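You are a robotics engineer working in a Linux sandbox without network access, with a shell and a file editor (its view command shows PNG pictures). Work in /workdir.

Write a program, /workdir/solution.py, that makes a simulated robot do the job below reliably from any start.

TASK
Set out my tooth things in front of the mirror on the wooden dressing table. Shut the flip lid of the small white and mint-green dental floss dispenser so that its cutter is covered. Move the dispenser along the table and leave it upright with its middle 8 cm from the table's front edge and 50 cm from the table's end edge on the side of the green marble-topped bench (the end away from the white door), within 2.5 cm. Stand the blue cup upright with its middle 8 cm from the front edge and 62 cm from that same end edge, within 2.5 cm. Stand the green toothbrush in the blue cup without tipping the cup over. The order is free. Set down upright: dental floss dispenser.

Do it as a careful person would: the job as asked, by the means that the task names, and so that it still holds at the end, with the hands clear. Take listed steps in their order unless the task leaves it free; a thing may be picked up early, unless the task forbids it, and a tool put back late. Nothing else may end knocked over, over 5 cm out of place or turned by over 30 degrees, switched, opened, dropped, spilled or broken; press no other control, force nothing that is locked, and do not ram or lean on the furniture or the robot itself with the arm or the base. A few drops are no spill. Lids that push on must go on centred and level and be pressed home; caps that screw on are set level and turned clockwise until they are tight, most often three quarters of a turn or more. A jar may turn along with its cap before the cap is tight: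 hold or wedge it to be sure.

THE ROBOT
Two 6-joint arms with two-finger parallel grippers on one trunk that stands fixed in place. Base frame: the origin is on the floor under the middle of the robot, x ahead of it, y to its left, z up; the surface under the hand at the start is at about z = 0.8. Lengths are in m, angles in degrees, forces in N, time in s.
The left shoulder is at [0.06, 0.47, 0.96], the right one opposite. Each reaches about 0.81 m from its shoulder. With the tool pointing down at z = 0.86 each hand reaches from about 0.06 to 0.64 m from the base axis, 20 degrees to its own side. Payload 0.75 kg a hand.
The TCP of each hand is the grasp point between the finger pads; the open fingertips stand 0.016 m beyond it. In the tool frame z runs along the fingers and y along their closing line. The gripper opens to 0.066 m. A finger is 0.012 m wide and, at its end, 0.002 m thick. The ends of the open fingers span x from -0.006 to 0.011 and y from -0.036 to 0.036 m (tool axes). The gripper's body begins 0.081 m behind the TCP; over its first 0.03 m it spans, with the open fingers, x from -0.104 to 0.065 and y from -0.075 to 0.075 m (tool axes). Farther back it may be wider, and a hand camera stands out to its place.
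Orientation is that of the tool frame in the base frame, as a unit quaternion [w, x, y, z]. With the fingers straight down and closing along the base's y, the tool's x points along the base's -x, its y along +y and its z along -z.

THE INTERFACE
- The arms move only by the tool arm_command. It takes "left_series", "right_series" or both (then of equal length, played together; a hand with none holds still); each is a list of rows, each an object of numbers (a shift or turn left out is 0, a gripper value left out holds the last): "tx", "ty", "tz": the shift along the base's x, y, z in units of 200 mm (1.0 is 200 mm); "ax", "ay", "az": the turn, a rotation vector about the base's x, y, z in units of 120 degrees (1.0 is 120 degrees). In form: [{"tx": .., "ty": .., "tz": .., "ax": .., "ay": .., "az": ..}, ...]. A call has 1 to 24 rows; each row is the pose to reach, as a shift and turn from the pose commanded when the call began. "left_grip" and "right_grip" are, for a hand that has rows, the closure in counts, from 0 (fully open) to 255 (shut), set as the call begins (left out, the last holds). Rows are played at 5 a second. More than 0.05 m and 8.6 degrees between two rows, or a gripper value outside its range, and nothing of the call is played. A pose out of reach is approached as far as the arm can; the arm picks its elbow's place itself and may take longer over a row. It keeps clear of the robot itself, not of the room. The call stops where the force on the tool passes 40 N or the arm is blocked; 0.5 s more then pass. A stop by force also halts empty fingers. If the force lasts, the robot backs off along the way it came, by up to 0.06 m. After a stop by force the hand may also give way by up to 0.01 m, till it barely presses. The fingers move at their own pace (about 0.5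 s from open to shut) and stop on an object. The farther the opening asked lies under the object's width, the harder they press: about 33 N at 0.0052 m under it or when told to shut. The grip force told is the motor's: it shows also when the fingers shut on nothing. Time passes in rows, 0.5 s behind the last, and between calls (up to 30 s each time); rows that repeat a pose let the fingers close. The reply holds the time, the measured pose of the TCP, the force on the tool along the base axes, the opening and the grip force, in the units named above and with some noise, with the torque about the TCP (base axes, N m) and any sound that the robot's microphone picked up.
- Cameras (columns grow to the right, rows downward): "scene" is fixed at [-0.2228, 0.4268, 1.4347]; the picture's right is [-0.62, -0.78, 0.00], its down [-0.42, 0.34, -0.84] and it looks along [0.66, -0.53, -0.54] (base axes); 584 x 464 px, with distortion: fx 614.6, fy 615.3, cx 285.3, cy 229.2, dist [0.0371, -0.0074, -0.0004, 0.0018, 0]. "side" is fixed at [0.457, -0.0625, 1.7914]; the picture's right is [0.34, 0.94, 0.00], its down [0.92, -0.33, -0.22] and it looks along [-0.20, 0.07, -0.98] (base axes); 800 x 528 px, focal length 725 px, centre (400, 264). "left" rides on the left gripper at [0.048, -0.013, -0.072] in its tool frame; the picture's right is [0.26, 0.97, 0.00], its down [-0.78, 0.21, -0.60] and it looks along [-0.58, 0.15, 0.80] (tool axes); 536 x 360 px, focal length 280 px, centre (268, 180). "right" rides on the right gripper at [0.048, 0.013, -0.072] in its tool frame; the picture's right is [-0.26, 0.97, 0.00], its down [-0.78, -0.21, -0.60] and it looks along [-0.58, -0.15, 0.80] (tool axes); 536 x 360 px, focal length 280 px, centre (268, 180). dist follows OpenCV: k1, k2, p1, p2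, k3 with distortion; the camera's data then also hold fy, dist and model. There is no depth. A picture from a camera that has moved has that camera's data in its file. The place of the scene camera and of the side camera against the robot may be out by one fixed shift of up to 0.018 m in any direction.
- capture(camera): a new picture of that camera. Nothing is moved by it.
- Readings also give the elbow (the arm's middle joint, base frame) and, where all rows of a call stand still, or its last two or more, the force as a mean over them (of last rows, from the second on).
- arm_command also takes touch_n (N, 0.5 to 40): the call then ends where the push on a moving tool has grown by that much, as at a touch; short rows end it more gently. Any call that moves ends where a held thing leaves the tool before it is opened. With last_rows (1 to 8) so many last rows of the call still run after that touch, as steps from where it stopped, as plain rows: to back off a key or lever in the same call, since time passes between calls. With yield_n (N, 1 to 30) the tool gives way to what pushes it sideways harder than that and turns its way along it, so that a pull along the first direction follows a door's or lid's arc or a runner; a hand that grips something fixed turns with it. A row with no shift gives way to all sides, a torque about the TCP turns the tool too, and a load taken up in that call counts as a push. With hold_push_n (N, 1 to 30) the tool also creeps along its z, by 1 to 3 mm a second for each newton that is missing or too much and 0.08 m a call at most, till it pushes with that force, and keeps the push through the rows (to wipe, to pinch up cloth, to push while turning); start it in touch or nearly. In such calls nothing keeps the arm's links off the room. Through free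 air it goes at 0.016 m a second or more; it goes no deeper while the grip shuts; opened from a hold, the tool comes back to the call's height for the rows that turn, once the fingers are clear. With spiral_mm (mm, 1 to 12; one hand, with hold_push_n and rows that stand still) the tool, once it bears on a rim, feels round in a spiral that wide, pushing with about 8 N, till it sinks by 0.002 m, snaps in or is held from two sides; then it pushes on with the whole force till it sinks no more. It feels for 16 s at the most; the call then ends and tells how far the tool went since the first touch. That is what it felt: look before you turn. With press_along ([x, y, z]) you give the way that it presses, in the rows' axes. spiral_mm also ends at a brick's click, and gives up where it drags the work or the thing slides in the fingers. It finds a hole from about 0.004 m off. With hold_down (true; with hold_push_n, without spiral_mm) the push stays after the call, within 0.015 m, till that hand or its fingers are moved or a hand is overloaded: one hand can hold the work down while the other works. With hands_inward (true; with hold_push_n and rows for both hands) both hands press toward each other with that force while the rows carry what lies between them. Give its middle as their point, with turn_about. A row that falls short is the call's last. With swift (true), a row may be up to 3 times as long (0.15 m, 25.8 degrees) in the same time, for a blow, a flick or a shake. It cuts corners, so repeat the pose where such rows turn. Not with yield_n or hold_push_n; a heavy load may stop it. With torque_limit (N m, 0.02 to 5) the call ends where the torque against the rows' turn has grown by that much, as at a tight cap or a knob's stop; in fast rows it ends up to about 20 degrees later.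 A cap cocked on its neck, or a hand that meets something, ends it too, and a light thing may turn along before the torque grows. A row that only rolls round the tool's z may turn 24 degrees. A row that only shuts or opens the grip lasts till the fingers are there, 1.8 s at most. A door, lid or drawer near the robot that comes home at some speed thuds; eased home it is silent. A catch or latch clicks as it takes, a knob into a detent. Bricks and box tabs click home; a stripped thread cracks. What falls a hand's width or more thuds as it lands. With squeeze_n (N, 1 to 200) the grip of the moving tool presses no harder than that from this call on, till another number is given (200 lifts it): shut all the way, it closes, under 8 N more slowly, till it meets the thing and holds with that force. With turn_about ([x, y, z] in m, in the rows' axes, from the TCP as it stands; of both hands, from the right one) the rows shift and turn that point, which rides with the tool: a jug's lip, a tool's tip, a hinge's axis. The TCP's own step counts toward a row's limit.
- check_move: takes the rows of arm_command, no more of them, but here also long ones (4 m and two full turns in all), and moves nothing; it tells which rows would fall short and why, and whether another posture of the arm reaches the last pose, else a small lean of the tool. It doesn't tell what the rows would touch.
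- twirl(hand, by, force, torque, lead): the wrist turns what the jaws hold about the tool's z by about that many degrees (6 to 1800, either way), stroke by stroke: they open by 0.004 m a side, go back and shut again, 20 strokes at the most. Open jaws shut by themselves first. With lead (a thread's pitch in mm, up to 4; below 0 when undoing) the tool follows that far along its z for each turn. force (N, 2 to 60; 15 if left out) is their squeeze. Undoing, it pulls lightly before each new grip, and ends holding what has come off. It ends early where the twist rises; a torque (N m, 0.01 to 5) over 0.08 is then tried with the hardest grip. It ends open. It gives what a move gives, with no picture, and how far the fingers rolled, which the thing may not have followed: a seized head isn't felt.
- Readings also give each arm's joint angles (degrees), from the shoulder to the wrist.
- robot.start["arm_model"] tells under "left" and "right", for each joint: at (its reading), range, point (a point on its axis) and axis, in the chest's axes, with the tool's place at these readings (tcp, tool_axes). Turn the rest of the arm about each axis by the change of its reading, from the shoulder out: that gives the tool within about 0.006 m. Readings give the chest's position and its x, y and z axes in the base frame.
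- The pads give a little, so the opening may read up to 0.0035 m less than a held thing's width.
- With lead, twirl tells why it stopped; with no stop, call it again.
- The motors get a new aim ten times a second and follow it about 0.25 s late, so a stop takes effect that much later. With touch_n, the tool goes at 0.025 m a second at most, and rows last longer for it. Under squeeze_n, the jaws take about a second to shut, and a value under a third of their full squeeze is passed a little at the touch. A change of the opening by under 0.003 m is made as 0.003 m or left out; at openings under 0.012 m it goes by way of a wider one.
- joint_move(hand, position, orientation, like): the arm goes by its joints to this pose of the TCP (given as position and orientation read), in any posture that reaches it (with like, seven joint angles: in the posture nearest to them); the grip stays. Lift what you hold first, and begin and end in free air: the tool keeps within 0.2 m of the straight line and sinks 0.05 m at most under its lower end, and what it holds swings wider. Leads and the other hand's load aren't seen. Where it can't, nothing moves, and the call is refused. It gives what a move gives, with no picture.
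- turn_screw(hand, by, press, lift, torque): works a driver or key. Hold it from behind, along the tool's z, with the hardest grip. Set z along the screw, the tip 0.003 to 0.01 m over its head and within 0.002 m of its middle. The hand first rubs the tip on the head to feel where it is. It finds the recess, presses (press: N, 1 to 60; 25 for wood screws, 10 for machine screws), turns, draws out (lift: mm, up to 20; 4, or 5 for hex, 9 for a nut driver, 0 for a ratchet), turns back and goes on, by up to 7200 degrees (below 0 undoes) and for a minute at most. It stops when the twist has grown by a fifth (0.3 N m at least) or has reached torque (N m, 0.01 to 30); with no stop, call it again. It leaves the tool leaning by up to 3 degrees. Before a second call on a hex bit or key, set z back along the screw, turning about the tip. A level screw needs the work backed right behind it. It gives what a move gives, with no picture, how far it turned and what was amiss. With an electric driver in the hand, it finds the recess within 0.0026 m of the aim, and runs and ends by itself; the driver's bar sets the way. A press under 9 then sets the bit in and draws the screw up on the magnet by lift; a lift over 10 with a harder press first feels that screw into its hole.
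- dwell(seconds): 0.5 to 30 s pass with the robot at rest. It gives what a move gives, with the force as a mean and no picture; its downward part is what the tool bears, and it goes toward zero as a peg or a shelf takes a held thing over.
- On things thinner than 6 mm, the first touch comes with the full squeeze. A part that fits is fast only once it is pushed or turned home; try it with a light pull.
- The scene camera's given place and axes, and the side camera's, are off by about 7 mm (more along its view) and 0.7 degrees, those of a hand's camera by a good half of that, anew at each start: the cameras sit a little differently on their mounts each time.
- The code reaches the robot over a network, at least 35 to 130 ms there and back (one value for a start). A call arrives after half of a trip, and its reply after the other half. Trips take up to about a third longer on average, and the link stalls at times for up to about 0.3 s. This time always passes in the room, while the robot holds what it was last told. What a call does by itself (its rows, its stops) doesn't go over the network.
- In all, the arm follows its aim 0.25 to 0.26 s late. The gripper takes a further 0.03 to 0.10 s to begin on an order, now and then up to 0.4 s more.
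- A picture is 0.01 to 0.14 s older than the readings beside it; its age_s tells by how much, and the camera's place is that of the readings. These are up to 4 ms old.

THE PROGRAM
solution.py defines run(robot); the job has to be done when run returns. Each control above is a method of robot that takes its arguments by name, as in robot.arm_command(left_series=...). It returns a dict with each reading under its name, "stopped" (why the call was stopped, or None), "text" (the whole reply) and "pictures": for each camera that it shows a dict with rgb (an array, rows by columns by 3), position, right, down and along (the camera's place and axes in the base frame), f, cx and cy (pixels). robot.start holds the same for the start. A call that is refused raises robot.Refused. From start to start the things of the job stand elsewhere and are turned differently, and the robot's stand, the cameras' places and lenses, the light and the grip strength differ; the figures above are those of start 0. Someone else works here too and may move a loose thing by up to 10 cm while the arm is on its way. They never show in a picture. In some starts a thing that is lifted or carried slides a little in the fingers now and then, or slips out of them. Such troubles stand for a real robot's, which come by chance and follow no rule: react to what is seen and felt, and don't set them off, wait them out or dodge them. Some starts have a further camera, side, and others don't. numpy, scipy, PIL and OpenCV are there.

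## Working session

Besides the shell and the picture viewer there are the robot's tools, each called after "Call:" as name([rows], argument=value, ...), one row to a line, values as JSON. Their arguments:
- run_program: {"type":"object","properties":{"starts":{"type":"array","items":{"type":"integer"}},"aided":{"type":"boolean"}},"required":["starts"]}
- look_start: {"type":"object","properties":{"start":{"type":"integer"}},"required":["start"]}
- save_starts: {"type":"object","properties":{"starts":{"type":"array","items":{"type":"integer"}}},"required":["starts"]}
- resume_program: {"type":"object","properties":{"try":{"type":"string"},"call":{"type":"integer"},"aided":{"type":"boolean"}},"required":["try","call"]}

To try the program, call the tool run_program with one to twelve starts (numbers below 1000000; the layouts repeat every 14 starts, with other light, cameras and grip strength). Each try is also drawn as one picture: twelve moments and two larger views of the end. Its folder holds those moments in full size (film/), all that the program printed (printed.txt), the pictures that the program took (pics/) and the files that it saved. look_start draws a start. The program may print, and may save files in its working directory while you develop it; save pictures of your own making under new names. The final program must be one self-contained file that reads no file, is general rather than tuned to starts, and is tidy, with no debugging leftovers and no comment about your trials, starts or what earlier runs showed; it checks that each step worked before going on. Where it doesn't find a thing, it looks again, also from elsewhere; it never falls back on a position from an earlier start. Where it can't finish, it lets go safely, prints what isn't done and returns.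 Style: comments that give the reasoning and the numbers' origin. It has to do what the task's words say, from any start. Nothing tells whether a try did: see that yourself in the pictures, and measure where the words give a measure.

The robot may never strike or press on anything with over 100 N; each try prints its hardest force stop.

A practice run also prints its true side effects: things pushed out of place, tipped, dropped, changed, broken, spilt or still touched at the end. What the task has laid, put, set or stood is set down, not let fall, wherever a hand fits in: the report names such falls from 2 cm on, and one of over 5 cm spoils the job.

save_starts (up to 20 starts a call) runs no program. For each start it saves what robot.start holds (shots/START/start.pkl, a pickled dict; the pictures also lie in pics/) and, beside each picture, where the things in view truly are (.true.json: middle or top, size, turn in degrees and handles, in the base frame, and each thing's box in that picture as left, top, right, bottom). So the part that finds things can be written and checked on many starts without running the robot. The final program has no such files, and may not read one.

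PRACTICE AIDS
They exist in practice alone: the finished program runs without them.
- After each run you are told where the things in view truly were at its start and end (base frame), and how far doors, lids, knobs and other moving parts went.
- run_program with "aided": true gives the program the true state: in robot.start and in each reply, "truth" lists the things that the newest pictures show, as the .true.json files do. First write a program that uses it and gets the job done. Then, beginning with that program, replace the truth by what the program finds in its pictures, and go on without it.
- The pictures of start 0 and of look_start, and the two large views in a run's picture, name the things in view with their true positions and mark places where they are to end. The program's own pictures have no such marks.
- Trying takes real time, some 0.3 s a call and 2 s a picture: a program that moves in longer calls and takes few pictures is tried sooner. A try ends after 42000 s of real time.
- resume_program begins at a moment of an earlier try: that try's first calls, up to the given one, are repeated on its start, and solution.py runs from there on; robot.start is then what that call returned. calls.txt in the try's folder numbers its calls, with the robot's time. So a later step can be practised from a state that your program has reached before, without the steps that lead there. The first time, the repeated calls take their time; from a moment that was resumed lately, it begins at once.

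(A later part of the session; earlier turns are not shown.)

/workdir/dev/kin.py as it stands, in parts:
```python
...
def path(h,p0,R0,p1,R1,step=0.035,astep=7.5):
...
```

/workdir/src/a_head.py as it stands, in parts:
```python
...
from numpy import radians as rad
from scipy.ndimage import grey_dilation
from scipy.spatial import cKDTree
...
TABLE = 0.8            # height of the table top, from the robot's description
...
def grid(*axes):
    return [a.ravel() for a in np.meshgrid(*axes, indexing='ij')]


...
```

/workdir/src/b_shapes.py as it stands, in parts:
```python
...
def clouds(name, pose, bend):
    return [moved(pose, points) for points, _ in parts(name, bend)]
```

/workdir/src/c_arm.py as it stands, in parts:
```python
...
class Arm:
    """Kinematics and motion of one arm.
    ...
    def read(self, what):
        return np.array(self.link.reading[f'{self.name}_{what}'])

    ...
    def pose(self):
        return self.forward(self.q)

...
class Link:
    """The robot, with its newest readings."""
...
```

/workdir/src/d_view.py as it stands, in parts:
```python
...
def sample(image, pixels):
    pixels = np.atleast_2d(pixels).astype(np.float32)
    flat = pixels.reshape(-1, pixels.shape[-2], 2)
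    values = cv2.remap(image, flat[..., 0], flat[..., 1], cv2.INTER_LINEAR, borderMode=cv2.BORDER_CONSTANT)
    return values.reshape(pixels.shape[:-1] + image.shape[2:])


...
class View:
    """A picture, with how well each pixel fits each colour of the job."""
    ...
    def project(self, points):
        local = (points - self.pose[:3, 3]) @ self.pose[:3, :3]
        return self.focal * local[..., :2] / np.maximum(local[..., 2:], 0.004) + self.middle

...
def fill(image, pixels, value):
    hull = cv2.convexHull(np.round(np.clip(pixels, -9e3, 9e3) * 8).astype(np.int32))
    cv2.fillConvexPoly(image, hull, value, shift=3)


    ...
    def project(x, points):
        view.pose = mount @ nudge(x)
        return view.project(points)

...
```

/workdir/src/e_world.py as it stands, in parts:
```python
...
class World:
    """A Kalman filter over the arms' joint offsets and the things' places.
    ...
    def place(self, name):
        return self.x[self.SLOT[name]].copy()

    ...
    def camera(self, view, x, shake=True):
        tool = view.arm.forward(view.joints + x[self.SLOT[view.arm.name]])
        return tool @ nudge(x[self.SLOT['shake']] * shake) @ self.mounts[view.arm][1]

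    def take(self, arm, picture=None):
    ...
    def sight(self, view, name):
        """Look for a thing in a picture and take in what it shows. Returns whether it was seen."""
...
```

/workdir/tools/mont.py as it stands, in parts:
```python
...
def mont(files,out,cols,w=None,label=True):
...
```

View /workdir/view/a.png

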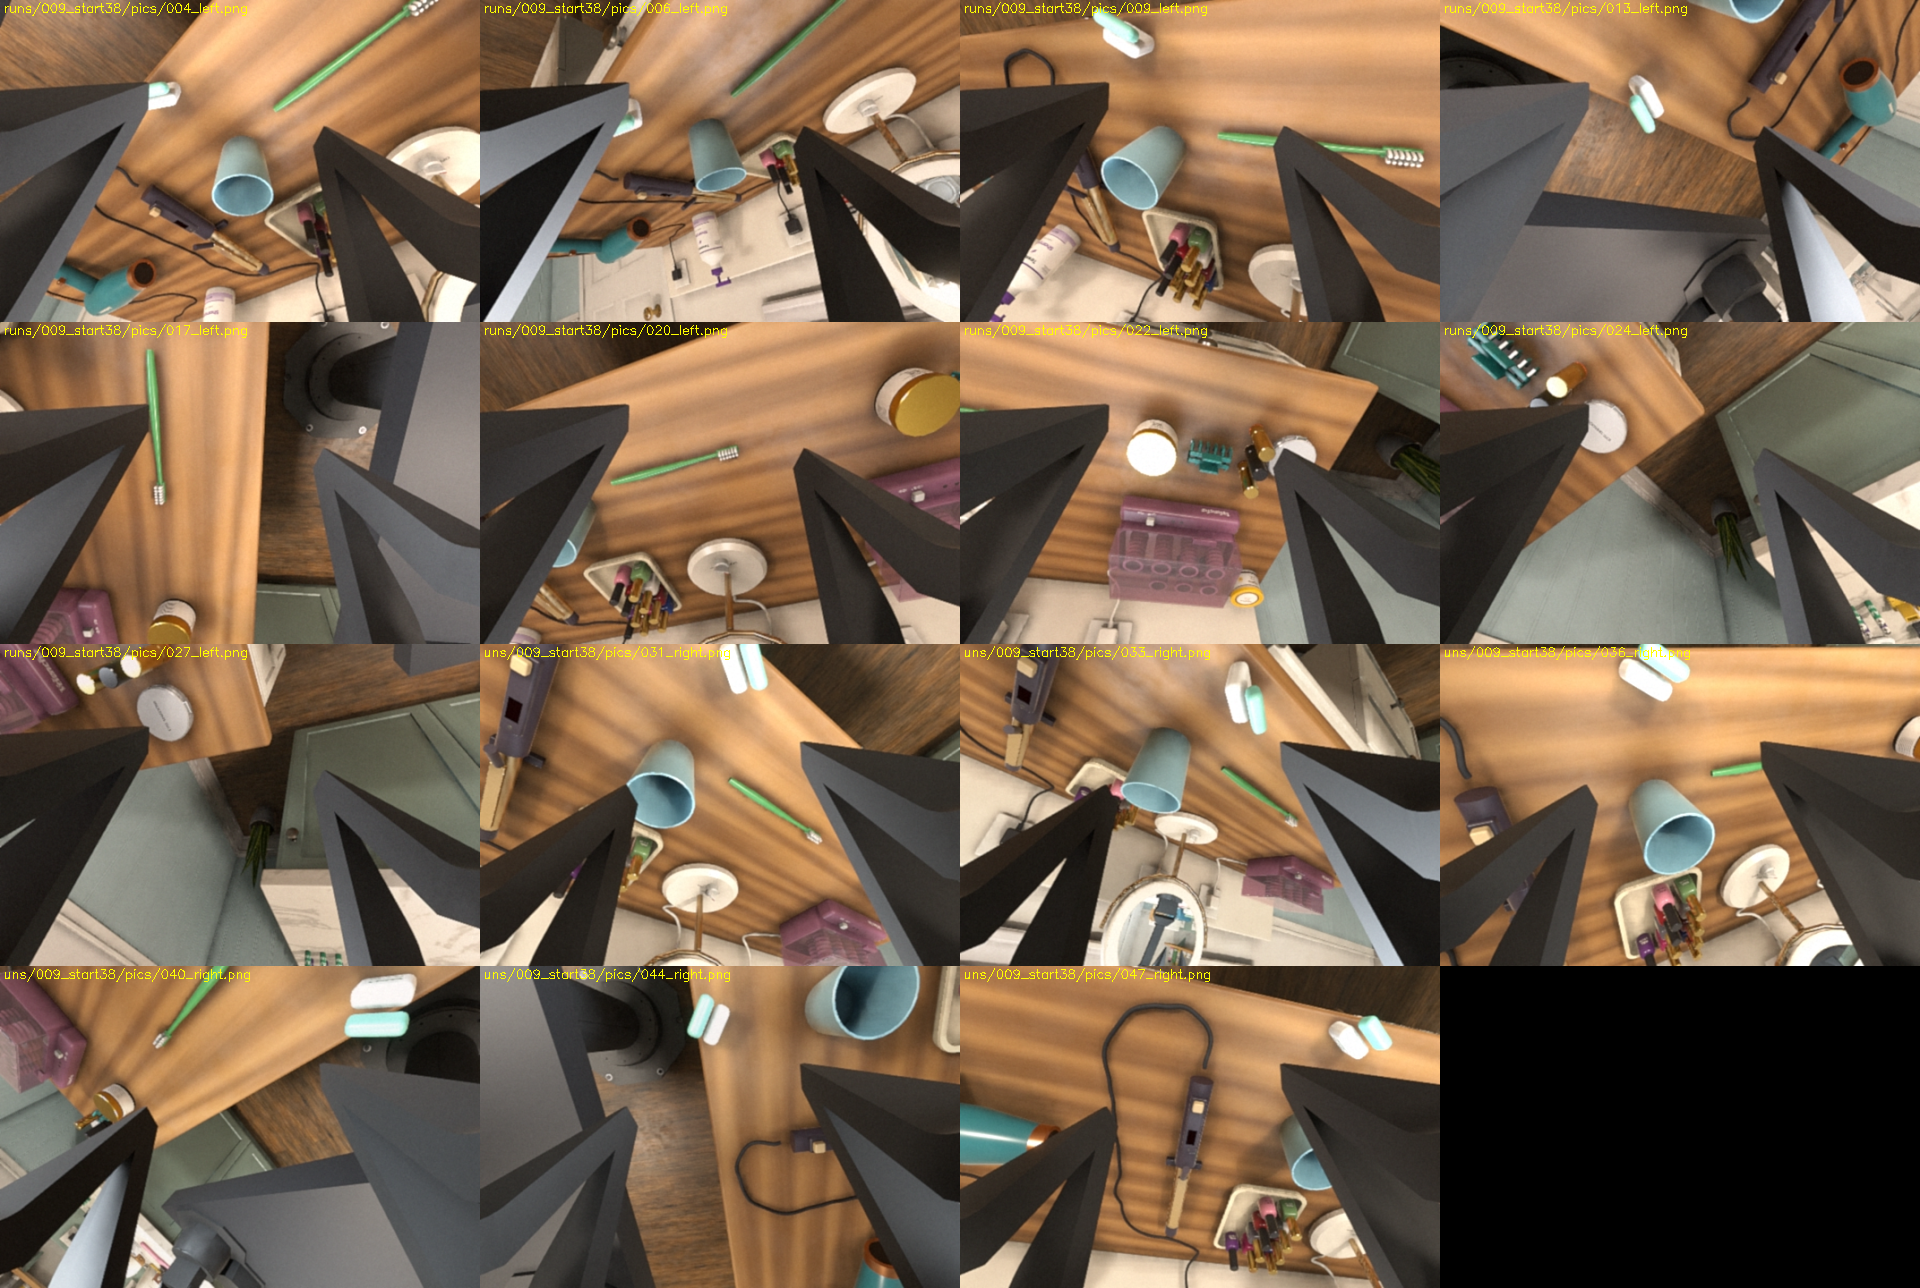

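```bash
cd /workdir && tail -12 runs/009_start38/dev.txt | grep -v '^right\|^left' | cut -c1-600
cat > src/f_table.py <<'E'
# ---------------------------------------------------------------- the table

def find_edge(views, axis, outward, across, along):
    """The table's edge: of the lines square to this axis, the one with the top's
    wood on its inner side and a change all along it. The robot stands square to the table."""
    score = np.zeros(len(across))
    for view in views:
        sides = []
        for offset in (-0.004, 0.004):
            points = np.full((len(across), len(along), 3), TABLE)
            points[..., axis], points[..., 1 - axis] = across[:, None] + outward * offset, along
            pixels = view.project(points)
            sides.append([sample(image, pixels) for image in (view.seen, view.colour['any'], view.light)])
        (seen_in, other_in, light_in), (seen_out, other_out, light_out) = sides
        change = np.minimum(abs(light_in - light_out) + abs(other_in - other_out), 0.5) - 0.15
        wood = (other_in < 0.6) & (light_in > -0.45)
        score += (np.where(wood, change, -0.15) * (seen_in * seen_out > 0.99)).sum(1)
    return across[score.argmax()], score.max()


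def find_clutter(views, front, end):
    """Points on whatever else stands on the table.

    Wherever a picture shows bare wood, the line of sight was free. What no
    picture has cleared in this way counts as taken, from the top upwards.
    """
    xs, ys = np.arange(front + 0.015, front + 0.36, 0.01), np.arange(-0.5, end - 0.01, 0.01)
    zs = TABLE + np.arange(0.006, 0.1, 0.012)
    cells = np.stack(grid(xs, ys, zs), -1).reshape(len(xs) * len(ys), len(zs), 3)
    free = np.zeros(cells.shape[:2], bool)
    for view in views:
        bare = cv2.erode(np.uint8((view.colour['any'] < 0.55) & (view.light > -0.8)), np.ones((3, 3), np.uint8))
        free |= sample(np.maximum(bare, view.known) * view.seen, view.project(cells)) > 0.99
    taken = np.logical_and.accumulate(~free, axis=1).reshape(len(xs), len(ys), len(zs))
    return cells.reshape(taken.shape + (3,))[taken & ~binary_erosion(taken)]


E
sed -i 's/from scipy.ndimage import grey_dilation/from scipy.ndimage import binary_erosion, distance_transform_edt/' src/a_head.py
cat > tools/t9.py <<'E'
import sys,pickle,time,glob
exec(''.join(open(f).read() for f in sorted(glob.glob('src/[a-f]_*.py'))))
sys.path.insert(0,'tools');from mont import mont
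np.set_printoptions(precision=3,suppress=True,linewidth=220,floatmode='fixed',sign=' ')
NAMES={'cup':'rinse cup','dispenser':'dental floss box','brush':'toothbrush'}
class R: pass
ims=[]
for run in sys.argv[1:]:
    L=pickle.load(open(f'runs/{run}/log.pkl','rb'));r=R();r.start=L[0][2];T={t['name']:t for t in r.start['truth']}
    link=Link(r);arms={h:Arm(link,h) for h in('left','right')};W=World(link,list(arms.values()));V=[]
    for n,kw,o in [('capture',{'camera':h},r.start) for h in arms]+L[1:]:
        link.reading.update(o);T.update({t['name']:t for t in o.get('truth') or []})
        if n=='capture' and kw['camera'] in arms:
            t=time.time();a=arms[kw['camera']];v=W.take(a,o['pictures'][a.name]);s=a.name[0];m=np.zeros(v.seen.shape,np.uint8)
            for name in NAMES:
                W.chi=0;ok=W.sight(v,name);t_=T[NAMES[name]];p=W.place(name)
                if ok:
                    s+=f' | {name[0]} chi {W.chi:.0f} e {(p[0]-t_["centre"][0])*1000:.0f} {(p[1]-t_["centre"][1])*1000:.0f}'+(f' {(np.degrees(p[2])-t_["yaw"]+180)%360-180:.0f} {np.degrees(p[3]):.0f}' if name!='cup' else '')
                    v.pose=W.camera(v,W.x)
                    for c in clouds(name,W.pose(name),p[3]): fill(m,v.project(c),1)
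                elif W.info and W.info[0]>.45: s+=f' | {name[0]} NO {np.array(W.info)}'
            v.known=cv2.dilate(m,np.ones((13,13),np.uint8));V.append(v)
            print(s,'%.1fs'%(time.time()-t))
    for v in V: v.pose=W.camera(v,W.x,False)
    f=find_edge(V,0,-1,np.arange(.15,.5,.002),np.arange(-.4,.5,.01));e=find_edge(V,1,1,np.arange(.35,.9,.002),f[0]+np.arange(.02,.4,.005))
    top=T['dressing table']['top'];print(f,e,top[0]-.092,top[1]+.72)
    C=find_clutter(V,f[0],e[0]);print(len(C));im=np.zeros((130,50),np.uint8)
    for p in C[np.argsort(C[:,2])]: im[int(round((.7-p[1])*100)),int(round((p[0]-.22)*100))]=50+(p[2]-.8)*2000
    ims.append(cv2.resize(cv2.applyColorMap(im,cv2.COLORMAP_JET),None,fx=7,fy=7,interpolation=0))
mont(ims,'view/a.png',4)
E
python3 tools/t9.py 009_start0 009_start21 009_start38
```

```text
45 0 every row is in reach
55 0 every row is in reach
50 90 every row is in reach
45 160 every row is in reach
l | b chi 3 e 10 -4 2 -2 0.9s
r | c chi 0 e -5 -9 | d chi 5 e -5 -11 -2 106 1.0s
l | c chi 1 e 2 -7 | d chi 1 e -2 -1 -0 108 1.0s
l | c chi 0 e -4 -1 | d chi 1 e -5 -0 -1 104 1.3s
l | c chi 0 e -4 -1 | d chi 0 e -4 -1 -1 105 | b chi 0 e -3 -2 0 -2 0.1s
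l | c chi 1 e -4 -1 | d chi 1 e -4 -1 -1 106 0.9s
l | c NO [ 0.567  0.235  0.249] | d chi 1 e -4 -1 -1 106 | b chi 0 e -3 -3 0 -6 0.1s
l | b chi 0 e -3 -3 0 -6 0.2s
l | b chi 1 e -4 -2 -0 -6 0.2s
l 0.1s
l 0.1s
r | c chi 0 e 0 2 | d chi 0 e -1 2 -0 106 | b chi 1 e -1 2 0 -6 0.1s
r | c chi 1 e 3 3 | d chi 0 e 1 3 0 107 | b chi 1 e 0 3 1 -6 0.1s
r | c chi 1746 e 4 5 | d chi 1 e 2 3 0 107 0.8s
r | d chi 1 e 1 3 0 107 | b chi 2 e 0 2 1 -6 0.1s
r | c chi 1 e 2 4 0.7s
r | c chi 1 e 2 4 0.4s
(np.float64(0.27200000000000013), np.float64(77.65945214033127)) (np.float64(0.6580000000000003), np.float64(40.30675557255745)) 0.27 0.6599999999999999
2012
l | c chi 0 e 3 -3 | d NO [ 0.667  0.692  0.271] | b chi 10 e 7 -3 -2 5 0.5s
r | c NO [ 0.745  0.066  0.073] 0.2s
l | c chi 0 e 0 -1 | b chi 0 e 2 -1 -2 7 0.1s
l | c chi 0 e 1 -4 | b chi 0 e 3 -3 -2 6 0.2s
l | c chi 0 e 1 -4 | b chi 0 e 2 -4 -2 6 0.2s
l | d chi 4 e -0 2 -1 107 0.8s
l | b chi 2 e 3 -4 -2 4 0.4s
l | b chi 1 e 2 -5 -1 5 0.5s
l 1.2s
l 0.1s
l 0.1s
r | c chi 0 e -1 -6 | b NO [ 0.954  0.587  0.198] 1.4s
r | c chi 2 e -0 -6 | b NO [ 0.608  0.506  0.220] 1.0s
r | c chi 1 e -2 -7 | b NO [ 1.000  0.492  0.071] 1.3s
r | b NO [ 0.512  0.500  0.062] 1.4s
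r | d chi 0 e -4 -4 -1 110 0.6s
r | d chi 0 e -3 -5 -1 110 0.9s
(np.float64(0.27200000000000013), np.float64(45.75527687370777)) (np.float64(0.5500000000000002), np.float64(40.64209997653961)) 0.27 0.5599999999999999
1628
l | d chi 5 e 11 1 3 109 | b chi 3 e 3 5 3 1 0.6s
r | d NO [ 1.000  0.979  0.466] | b chi 1 e -3 9 3 0 0.4s
l | c chi 0 e 1 10 | d chi 3 e 5 2 2 109 | b chi 1 e -3 5 2 -2 0.1s
l | c chi 0 e 3 7 | b NO [ 0.633  1.000  0.305] 1.0s
l | c chi 0 e 3 7 | d chi 1 e 4 4 2 109 | b chi 2 e -1 5 1 -3 0.1s
l | d chi 1 e 4 5 2 109 0.1s
l | b chi 3 e -0 7 1 -3 0.2s
l | d NO [ 0.500  0.842  0.273] | b chi 1 e 1 7 1 -3 0.2s
l 0.4s
l 0.1s
l 0.1s
r | c chi 3 e 3 5 | d NO [ 0.823  0.620  0.285] | b chi 1 e -1 4 0 -3 0.6s
r | c chi 2 e -1 2 | d chi 2 e -2 1 1 109 | b chi 1 e -4 2 -0 -3 0.1s
r | c chi 0 e -3 1 | d NO [ 0.896  0.863  0.380] 0.8s
r | d NO [ 1.000  0.764  0.375] | b chi 1 e -5 1 -0 -3 0.3s
r | c chi 1 e -4 2 | d NO [ 1.000  0.825  0.537] 0.8s
r | c chi 0 e -4 2 | d NO [ 1.000  1.000  0.508] 0.4s
(np.float64(0.3200000000000002), np.float64(133.5470677614212)) (np.float64(0.6600000000000003), np.float64(37.514429330825806)) 0.31999999999999995 0.6599999999999999
1742
```

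View /workdir/view/a.png

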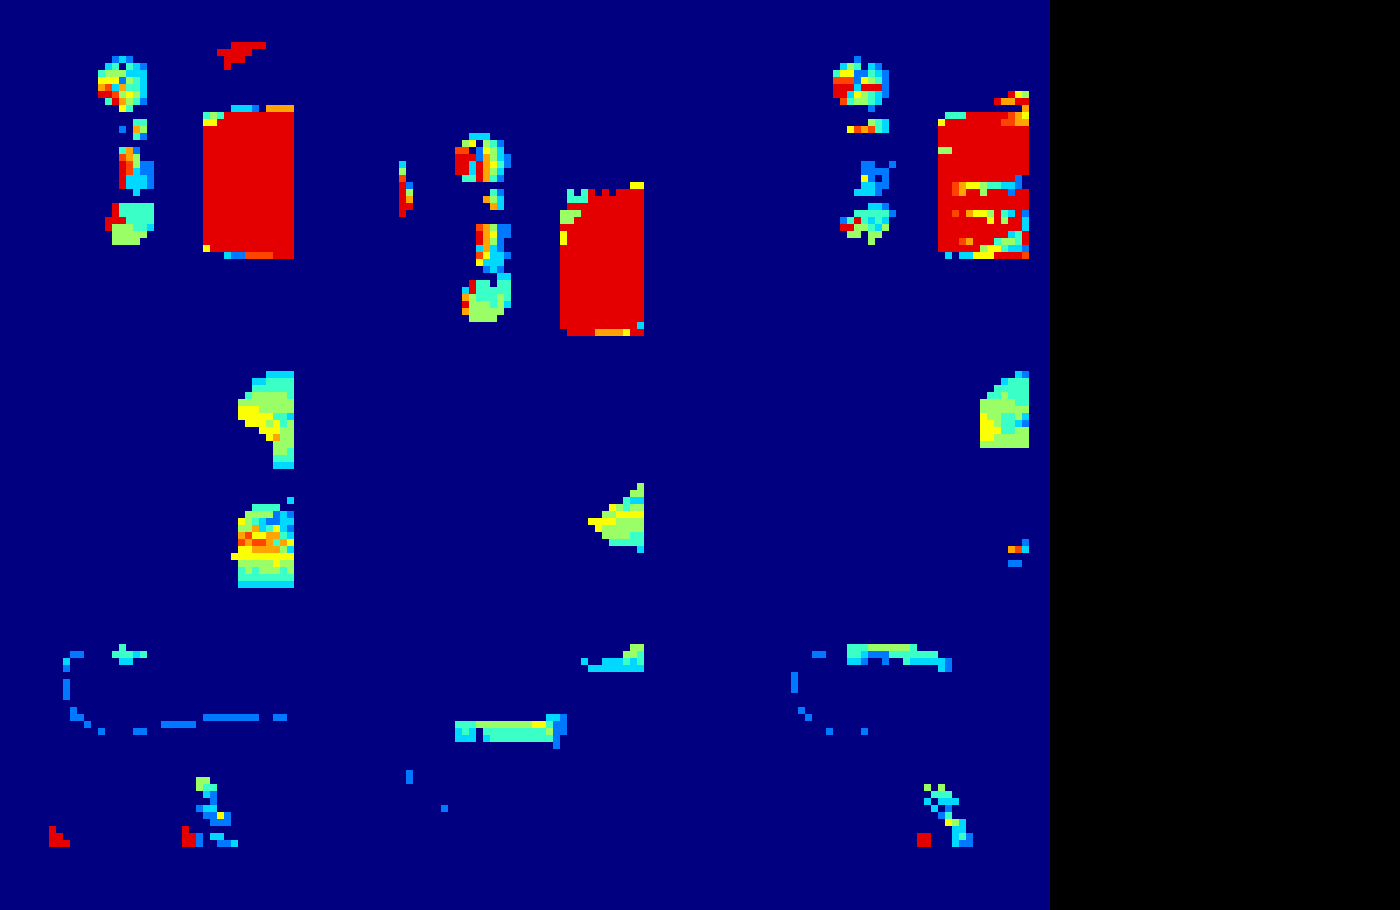

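```bash
cd /workdir && cat > tools/cmap.py <<'E'
import sys,glob,json
exec(''.join(open(f).read() for f in sorted(glob.glob('src/[a-d]_*.py'))))
sys.path.insert(0,'tools');from mont import mont
ims=[]
for f in sys.argv[1:]:
    im=cv2.imread(f);v=View(dict(rgb=im[:,:,::-1],f=280,cx=0,cy=0,position=[0,0,0],right=[1,0,0],down=[0,1,0],along=[0,0,1]));c=v.colour
    ims+=[im,np.uint8(np.dstack([c['any']]*3)*255),np.uint8(np.dstack([c['blue'],np.maximum(c['green'],c['mint']*.6),c['white']])*255)]
mont(ims,'view/a.png',3)
E
ls runs/009_start21/pics/*right.png | tr '\n' ' '; python3 tools/cmap.py runs/009_start21/pics/03[136]_right.png runs/009_start38/pics/04[04]_right.png
```

```text
runs/009_start21/pics/000_right.png runs/009_start21/pics/030_right.png runs/009_start21/pics/032_right.png runs/009_start21/pics/034_right.png runs/009_start21/pics/038_right.png runs/009_start21/pics/042_right.png runs/009_start21/pics/045_right.png [ WARN:0@0.163] global loadsave.cpp:275 findDecoder imread_('runs/009_start21/pics/03[136]_right.png'): can't open/read file: check file path/integrity
Traceback (most recent call last):
  File "/workdir/tools/cmap.py", line 6, in <module>
    im=cv2.imread(f);v=View(dict(rgb=im[:,:,::-1],f=280,cx=0,cy=0,position=[0,0,0],right=[1,0,0],down=[0,1,0],along=[0,0,1]));c=v.colour
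                                     ~~^^^^^^^^^^
TypeError: 'NoneType' object is not subscriptable
```

View /workdir/view/a.png

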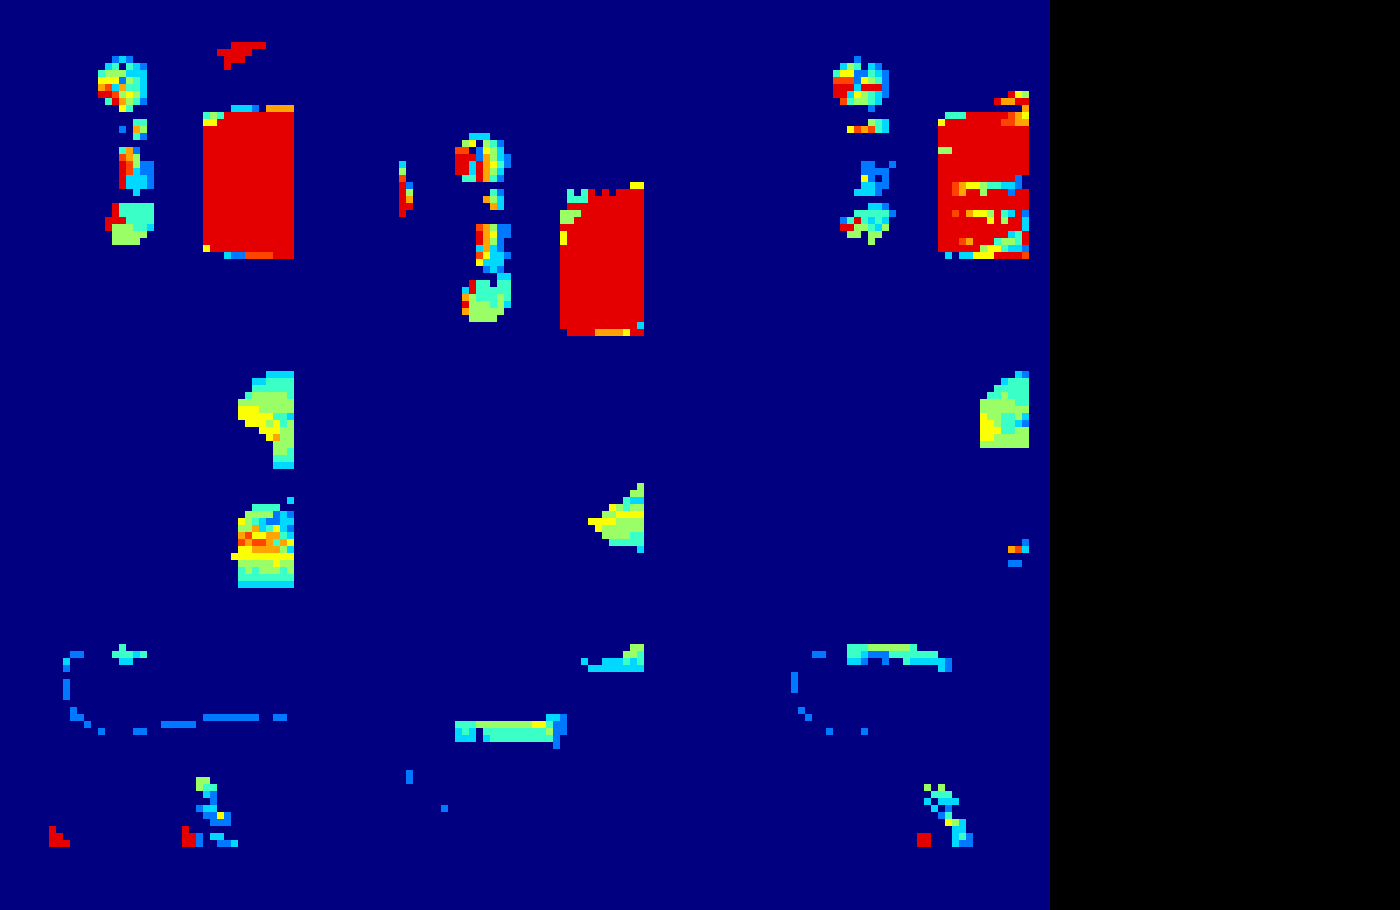

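```bash
cd /workdir; ls -la . src dev tools runs | head -120; wc -l src/*.py
```

```text
.:
total 72
drwxr-xr-x 10 agent agent  4096 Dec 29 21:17 .
drwxr-xr-x 22 root  root   4096 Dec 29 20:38 ..
drwxr-xr-x  2 agent agent  4096 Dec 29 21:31 dev
drwxr-xr-x  2 agent agent  4096 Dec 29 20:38 pics
drwxr-xr-x 12 agent agent  4096 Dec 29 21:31 runs
drwxr-xr-x 62 agent agent  4096 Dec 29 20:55 shots
-rw-r--r--  1 agent agent 29902 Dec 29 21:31 solution.py
drwxr-xr-x  2 agent agent  4096 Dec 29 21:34 src
drwxr-xr-x  3 agent agent  4096 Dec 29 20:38 start0
drwxr-xr-x  2 agent agent  4096 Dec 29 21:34 tools
drwxr-xr-x  2 agent agent  4096 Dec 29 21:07 view

dev:
total 52
drwxr-xr-x  2 agent agent 4096 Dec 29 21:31 .
drwxr-xr-x 10 agent agent 4096 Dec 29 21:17 ..
-rw-r--r--  1 agent agent 2489 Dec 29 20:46 base.py
-rw-r--r--  1 agent agent 1512 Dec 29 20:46 e1.py
-rw-r--r--  1 agent agent 1545 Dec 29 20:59 e2.py
-rw-r--r--  1 agent agent 2418 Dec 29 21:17 e3.py
-rw-r--r--  1 agent agent  864 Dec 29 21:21 e4.py
-rw-r--r--  1 agent agent 1006 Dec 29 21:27 e5.py
-rw-r--r--  1 agent agent 1462 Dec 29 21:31 e6.py
-rw-r--r--  1 agent agent  856 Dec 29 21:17 hook.py
-rw-r--r--  1 agent agent 2538 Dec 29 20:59 kin.py
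-rw-r--r--  1 agent agent 7839 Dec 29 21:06 vis.py

runs:
total 48
drwxr-xr-x 12 agent agent 4096 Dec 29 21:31 .
drwxr-xr-x 10 agent agent 4096 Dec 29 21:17 ..
drwxr-xr-x  4 agent agent 4096 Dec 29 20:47 002_start0
drwxr-xr-x  4 agent agent 4096 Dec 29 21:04 005_start0
drwxr-xr-x  4 agent agent 4096 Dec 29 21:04 005_start2
drwxr-xr-x  4 agent agent 4096 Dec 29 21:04 005_start8
drwxr-xr-x  4 agent agent 4096 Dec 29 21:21 006_start0
drwxr-xr-x  4 agent agent 4096 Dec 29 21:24 007_start0
drwxr-xr-x  4 agent agent 4096 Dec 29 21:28 008_start0
drwxr-xr-x  4 agent agent 4096 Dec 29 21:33 009_start0
drwxr-xr-x  4 agent agent 4096 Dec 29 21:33 009_start21
drwxr-xr-x  4 agent agent 4096 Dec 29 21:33 009_start38

src:
total 48
drwxr-xr-x  2 agent agent  4096 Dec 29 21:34 .
drwxr-xr-x 10 agent agent  4096 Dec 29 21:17 ..
-rw-r--r--  1 agent agent  2408 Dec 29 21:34 a_head.py
-rw-r--r--  1 agent agent  2224 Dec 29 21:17 b_shapes.py
-rw-r--r--  1 agent agent  6355 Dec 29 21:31 c_arm.py
-rw-r--r--  1 agent agent 10220 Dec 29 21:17 d_view.py
-rw-r--r--  1 agent agent  6402 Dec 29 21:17 e_world.py
-rw-r--r--  1 agent agent  2006 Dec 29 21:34 f_table.py

tools:
total 80
drwxr-xr-x  2 agent agent 4096 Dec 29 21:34 .
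drwxr-xr-x 10 agent agent 4096 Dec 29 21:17 ..
-rw-r--r--  1 agent agent 1235 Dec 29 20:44 camerr.py
-rw-r--r--  1 agent agent  473 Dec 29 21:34 cmap.py
-rw-r--r--  1 agent agent 1898 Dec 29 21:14 col2.py
-rw-r--r--  1 agent agent 1528 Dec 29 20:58 colstat.py
-rw-r--r--  1 agent agent  822 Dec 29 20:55 crops.py
-rw-r--r--  1 agent agent 1001 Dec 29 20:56 fing.py
-rw-r--r--  1 agent agent 3681 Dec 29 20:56 fingfit.py
-rw-r--r--  1 agent agent  796 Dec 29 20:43 mont.py
-rw-r--r--  1 agent agent  913 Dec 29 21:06 t1.py
-rw-r--r--  1 agent agent 3396 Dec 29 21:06 t2.py
-rw-r--r--  1 agent agent  477 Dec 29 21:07 t3.py
-rw-r--r--  1 agent agent 1701 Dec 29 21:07 t4.py
-rw-r--r--  1 agent agent 1103 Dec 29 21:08 t5.py
-rw-r--r--  1 agent agent 2012 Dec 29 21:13 t6.py
-rw-r--r--  1 agent agent 1308 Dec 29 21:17 t7.py
-rw-r--r--  1 agent agent 1272 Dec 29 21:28 t8.py
-rw-r--r--  1 agent agent 2169 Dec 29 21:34 t9.py
-rw-r--r--  1 agent agent  811 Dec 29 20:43 truth.py
   77 src/a_head.py
   51 src/b_shapes.py
  137 src/c_arm.py
  185 src/d_view.py
  124 src/e_world.py
   37 src/f_table.py
  611 total
```

```bash
cd /workdir; cat src/a_head.py src/b_shapes.py src/c_arm.py
```

```text
"""Set out the tooth things on the dressing table."""
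import cv2
import numpy as np
from numpy import radians as rad
from scipy.ndimage import binary_erosion, distance_transform_edt
from scipy.spatial import cKDTree
from scipy.spatial.transform import Rotation

TABLE = 0.8            # height of the table top, from the robot's description
OPEN = 0.066           # widest opening of the jaws


class Trouble(Exception):
    """A step did not go as planned; the job looks again and decides anew."""


# ---------------------------------------------------------------- geometry
# Poses are 4 x 4 matrices and angles radians. Most helpers take whole stacks.

def turn(axis, angle):
    angle = np.asarray(angle, float)
    i, j = {'x': (1, 2), 'y': (2, 0), 'z': (0, 1)}[axis]
    pose = np.tile(np.eye(4), angle.shape + (1, 1))
    pose[..., i, i] = pose[..., j, j] = np.cos(angle)
    pose[..., j, i] = np.sin(angle)
    pose[..., i, j] = -np.sin(angle)
    return pose


def shift(x=0.0, y=0.0, z=0.0):
    by = np.stack(np.broadcast_arrays(x, y, z), -1)
    pose = np.tile(np.eye(4), by.shape[:-1] + (1, 1))
    pose[..., :3, 3] = by
    return pose


def nudge(six):
    """The pose given by a shift and a rotation vector."""
    pose = shift(*six[:3])
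    pose[:3, :3] = cv2.Rodrigues(np.array(six[3:6], float))[0]
    return pose


def moved(pose, points):
    return np.asarray(points) @ np.swapaxes(pose[..., :3, :3], -1, -2) + pose[..., None, :3, 3]


def between(a, b):
    """Shift and rotation vector, in the base's axes, that lead from pose a to pose b."""
    return b[:3, 3] - a[:3, 3], Rotation.from_matrix(b[:3, :3] @ a[:3, :3].T).as_rotvec()


def straight(a, b, count):
    """Evenly spaced poses on the straight way from a (left out) to b."""
    by, about = between(a, b)
    share = np.arange(1, count + 1)[:, None] / count
    poses = shift(*(a[:3, 3] + share * by).T)
    poses[:, :3, :3] = Rotation.from_rotvec(share * about).as_matrix() @ a[:3, :3]
    return poses


def leaning(heading, tilt, roll=0.0):
    """A tool whose fingers lean from straight down towards the heading."""
    return turn('z', heading) @ turn('y', np.pi - np.asarray(tilt)) @ turn('z', roll)


def grid(*axes):
    return [a.ravel() for a in np.meshgrid(*axes, indexing='ij')]


def ramp(value, low, high):
    return np.clip((value - low) / (high - low), 0, 1)


inv, norm = np.linalg.inv, np.linalg.norm


# ---------------------------------------------------------------- the things
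# Each thing is a few convex parts, with sizes measured in close pictures.

def rounded_box(size, radius):
    u, v = grid(*[np.linspace(0, np.pi / 2, 4)] * 2)
    corner = np.unique(np.c_[np.cos(u) * np.cos(v), np.sin(u) * np.cos(v), np.sin(v)].round(6), axis=0)
    signs = np.stack(grid(*[(-1, 1)] * 3), -1)
    return ((np.array(size) / 2 + radius * (corner - 1)) * signs[:, None]).reshape(-1, 3)


def rings(profile, count):
    a = np.arange(count) * 2 * np.pi / count
    return np.vstack([np.c_[r * np.cos(a), r * np.sin(a), np.full(count, z)] for z, r in profile])


# The cup, about the middle of its foot.
CUP_HEIGHT, CUP_FOOT, CUP_RIM = 0.085, 0.0285, 0.035
CUP = rings([(0, CUP_FOOT), (CUP_HEIGHT, CUP_RIM)], 32)

# The dispenser, about the middle of its body: x along the hinge, which is at the back (+y).
BODY_SIZE = np.array([0.040, 0.016, 0.036])
BODY = rounded_box(BODY_SIZE, 0.006)
HINGE = shift(0, 0.008, 0.018)
LID = rounded_box((0.040, 0.017, 0.012), 0.0048) + (0, -0.008, 0.006)

# The toothbrush, about the middle of its axis: x towards the head, z along the bristles.
BRUSH_HALF, BRUSH_AXIS = 0.093, 0.0054
HANDLE = moved(turn('y', np.pi / 2), rings([(-0.093, 0.0034), (-0.049, 0.0058), (0, 0.0045), (0.0345, 0.0029)], 12))
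NECK = moved(turn('y', np.pi / 2), rings([(0.0345, 0.0029), (0.065, 0.0029)], 12))
HEAD = rounded_box((0.028, 0.011, 0.014), 0.002) + (0.079, 0, 0.0036)


def parts(name, bend=0.0):
    """(points, colour) of each part; bend is the lid's opening or the brush's roll."""
    if name == 'cup':
        return [(CUP, 'blue')]
    if name == 'dispenser':
        return [(BODY, 'white'), (moved(HINGE @ turn('x', -bend), LID), 'mint')]
    return [(HANDLE, 'green'), (NECK, 'green'), (moved(turn('x', bend), HEAD), 'any')]


def resting(name, place, rest='upright'):
    """The pose of a thing on the table at place = (x, y, yaw, bend)."""
    height = {'cup': 0.0, 'dispenser': BODY_SIZE[2] / 2, 'brush': BRUSH_AXIS}[name]
    return shift(place[0], place[1], TABLE + height) @ turn('z', place[2])


def clouds(name, pose, bend):
    return [moved(pose, points) for points, _ in parts(name, bend)]


# ---------------------------------------------------------------- the arms

# The hand camera sees the fingers' edges and must not take them for a thing's.
# Their shape is that of the description, with the taper measured in pictures.
FINGER_EDGES = np.array([(0.0157, 0.0144, -0.0182), (0.0082, 0.0004, 0.0168),
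                         (-0.0018, 0.0, 0.0158), (-0.0138, 0.0032, -0.0192)])
FINGER = np.array([(0.0085, 0, 0.017), (-0.002, 0, 0.016), (0.0085, 0.002, 0.016), (0.0235, 0.029, -0.053),
                   (0.0235, 0.006, -0.053), (-0.026, 0.006, -0.053), (-0.026, 0.029, -0.053)])
KNUCKLE = np.array([(x, y, z) for x, z in ((0.022, -0.04), (0.029, -0.047), (0.031, -0.056), (0, -0.056))
                    for y in (0.005, 0.029)])


def both_fingers(points, gap):
    return [(points + (0, gap / 2, 0)) * (1, side, 1) for side in (-1, 1)]


class Arm:
    """Kinematics and motion of one arm.

    The joints read a few degrees wrong, by offsets that stay the same through a
    job. The survey estimates them; poses and angles here are the true ones.
    """

    # Friction holds each joint back from its aim by at least this much, as
    # measured by moving it to and fro. It is added ahead, in the joint's direction.
    SLACK = rad([0.12, 0.85, 0.25, 0.0, 0.05, 0.0])
    # Within the joints' ranges, and well off the stretched elbow and the straight wrist.
    LOW, HIGH = rad([-150, -25, 20, -150, 14, -165]), rad([150, 76, 150, 150, 118, 165])

    def __init__(self, link, name):
        self.link, self.name = link, name
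        start = link.reading
        model = start['arm_model'][name]
        joints = np.array([model['point'][1], model['point'][3], model['point'][5], model['tcp']])
        self.shoulder = start['chest position'] + joints[0]
        self.lengths = norm(np.diff(joints, axis=0), axis=1)
        self.side = np.sign(self.shoulder[1])
        self.offsets, self.slack = np.zeros(6), np.zeros(6)

    def forward(self, q):
        q = np.moveaxis(q, -1, 0)
        upper, fore, hand = self.lengths
        return (shift(*self.shoulder) @ turn('z', q[0]) @ turn('y', q[1]) @ shift(z=upper) @ turn('y', q[2])
                @ shift(z=fore) @ turn('z', q[3]) @ turn('y', q[4]) @ turn('z', q[5]) @ shift(z=hand))

    def inverse(self, pose):
        """Joint angles with the elbow up; a pose out of reach gets a straight elbow."""
        upper, fore, hand = self.lengths
        x, y, z = np.moveaxis(pose[..., :3, 3] - hand * pose[..., :3, 2] - self.shoulder, -1, 0)
        elbow = np.arccos(np.clip((x * x + y * y + z * z - upper ** 2 - fore ** 2) / (2 * upper * fore), -1, 1))
        waist = np.arctan2(y, x)
        lift = np.arctan2(np.hypot(x, y), z) - np.arctan2(fore * np.sin(elbow), upper + fore * np.cos(elbow))
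        w = turn('y', -lift - elbow) @ turn('z', -waist) @ pose
        return np.stack([waist, lift, elbow, np.arctan2(w[..., 1, 2], w[..., 0, 2]),
                         np.arccos(np.clip(w[..., 2, 2], -1, 1)), np.arctan2(w[..., 2, 1], -w[..., 2, 0])], -1)

    def leeway(self, q):
        """The least angle by which a joint stays within its bounds."""
        return np.minimum(q - self.LOW, self.HIGH - q).min(-1)

    def read(self, what):
        return np.array(self.link.reading[f'{self.name}_{what}'])

    def read_pose(self):
        pose = shift(*self.read('position'))
        pose[:3, :3] = Rotation.from_quat(np.roll(self.read('orientation'), -1)).as_matrix()
        return pose

    @property
    def q(self):
        return self.inverse(self.read_pose()) + self.offsets

    @property
    def pose(self):
        return self.forward(self.q)

    @property
    def gap(self):
        return float(self.read('finger_gap'))

    def command(self, rows, **options):
        return self.link.call('arm_command', **{self.name + '_series': rows}, **options)

    def play(self, path, pace=0.045, **options):
        """Follow a list of joint angles. Returns why the arm was stopped, or None."""
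        last, slack = self.q, self.slack
        aims = [last + slack]
        for q in path:
            ahead = np.where(abs(q - last) > rad(0.04), np.sign(q - last) * self.SLACK, slack)
            pending = [q + ahead] + [last + ahead] * int(abs(ahead - slack).max() > rad(0.5))
            while pending:                  # halve each step until it fits into a row
                by, about = between(self.forward(aims[-1]), self.forward(pending[-1]))
                if norm(by) > pace or max(norm(about), abs(pending[-1] - aims[-1]).max()) > rad(8.3):
                    pending.append((aims[-1] + pending[-1]) / 2)
                else:
                    aims.append(pending.pop())
            last, slack = q, ahead
        poses = self.forward(np.array(aims) - self.offsets)
        for first in range(0, len(poses) - 1, 24):
            steps = [between(poses[first], pose) for pose in poses[first + 1:first + 25]]
            rows = [dict(zip(('tx', 'ty', 'tz', 'ax', 'ay', 'az'), np.r_[by / 0.2, about / rad(120)].tolist()))
                    for by, about in steps]
            stopped = self.command(rows, **options)['stopped']
            if stopped:
                self.slack = slack
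                return stopped
        self.slack = np.clip(aims[-1] - self.q, -self.SLACK, self.SLACK)
        return None

    def line(self, pose, within=0.001, tries=4, **options):
        """Go straight to a pose, and again while friction leaves the tool short of it."""
        for _ in range(tries):
            by, about = between(self.pose, pose)
            count = int(max(norm(by) / 0.02, norm(about) / rad(6))) + 1
            stopped = self.play(self.inverse(straight(self.pose, pose, count)), **options)
            by, about = between(self.pose, pose)
            if stopped or (norm(by) < within and norm(about) < within * 15):
                break
        return stopped

    def jaws(self, gap, squeeze=200):
        self.command([{}], squeeze_n=squeeze, **{self.name + '_grip': round(255 * (1 - gap / OPEN))})
        return self.gap


class Link:
    """The robot, with its newest readings."""

    def __init__(self, robot):
        self.robot, self.reading = robot, dict(robot.start)

    def call(self, control, **arguments):
        reply = getattr(self.robot, control)(**arguments)
        self.reading.update(reply)
        return reply
```

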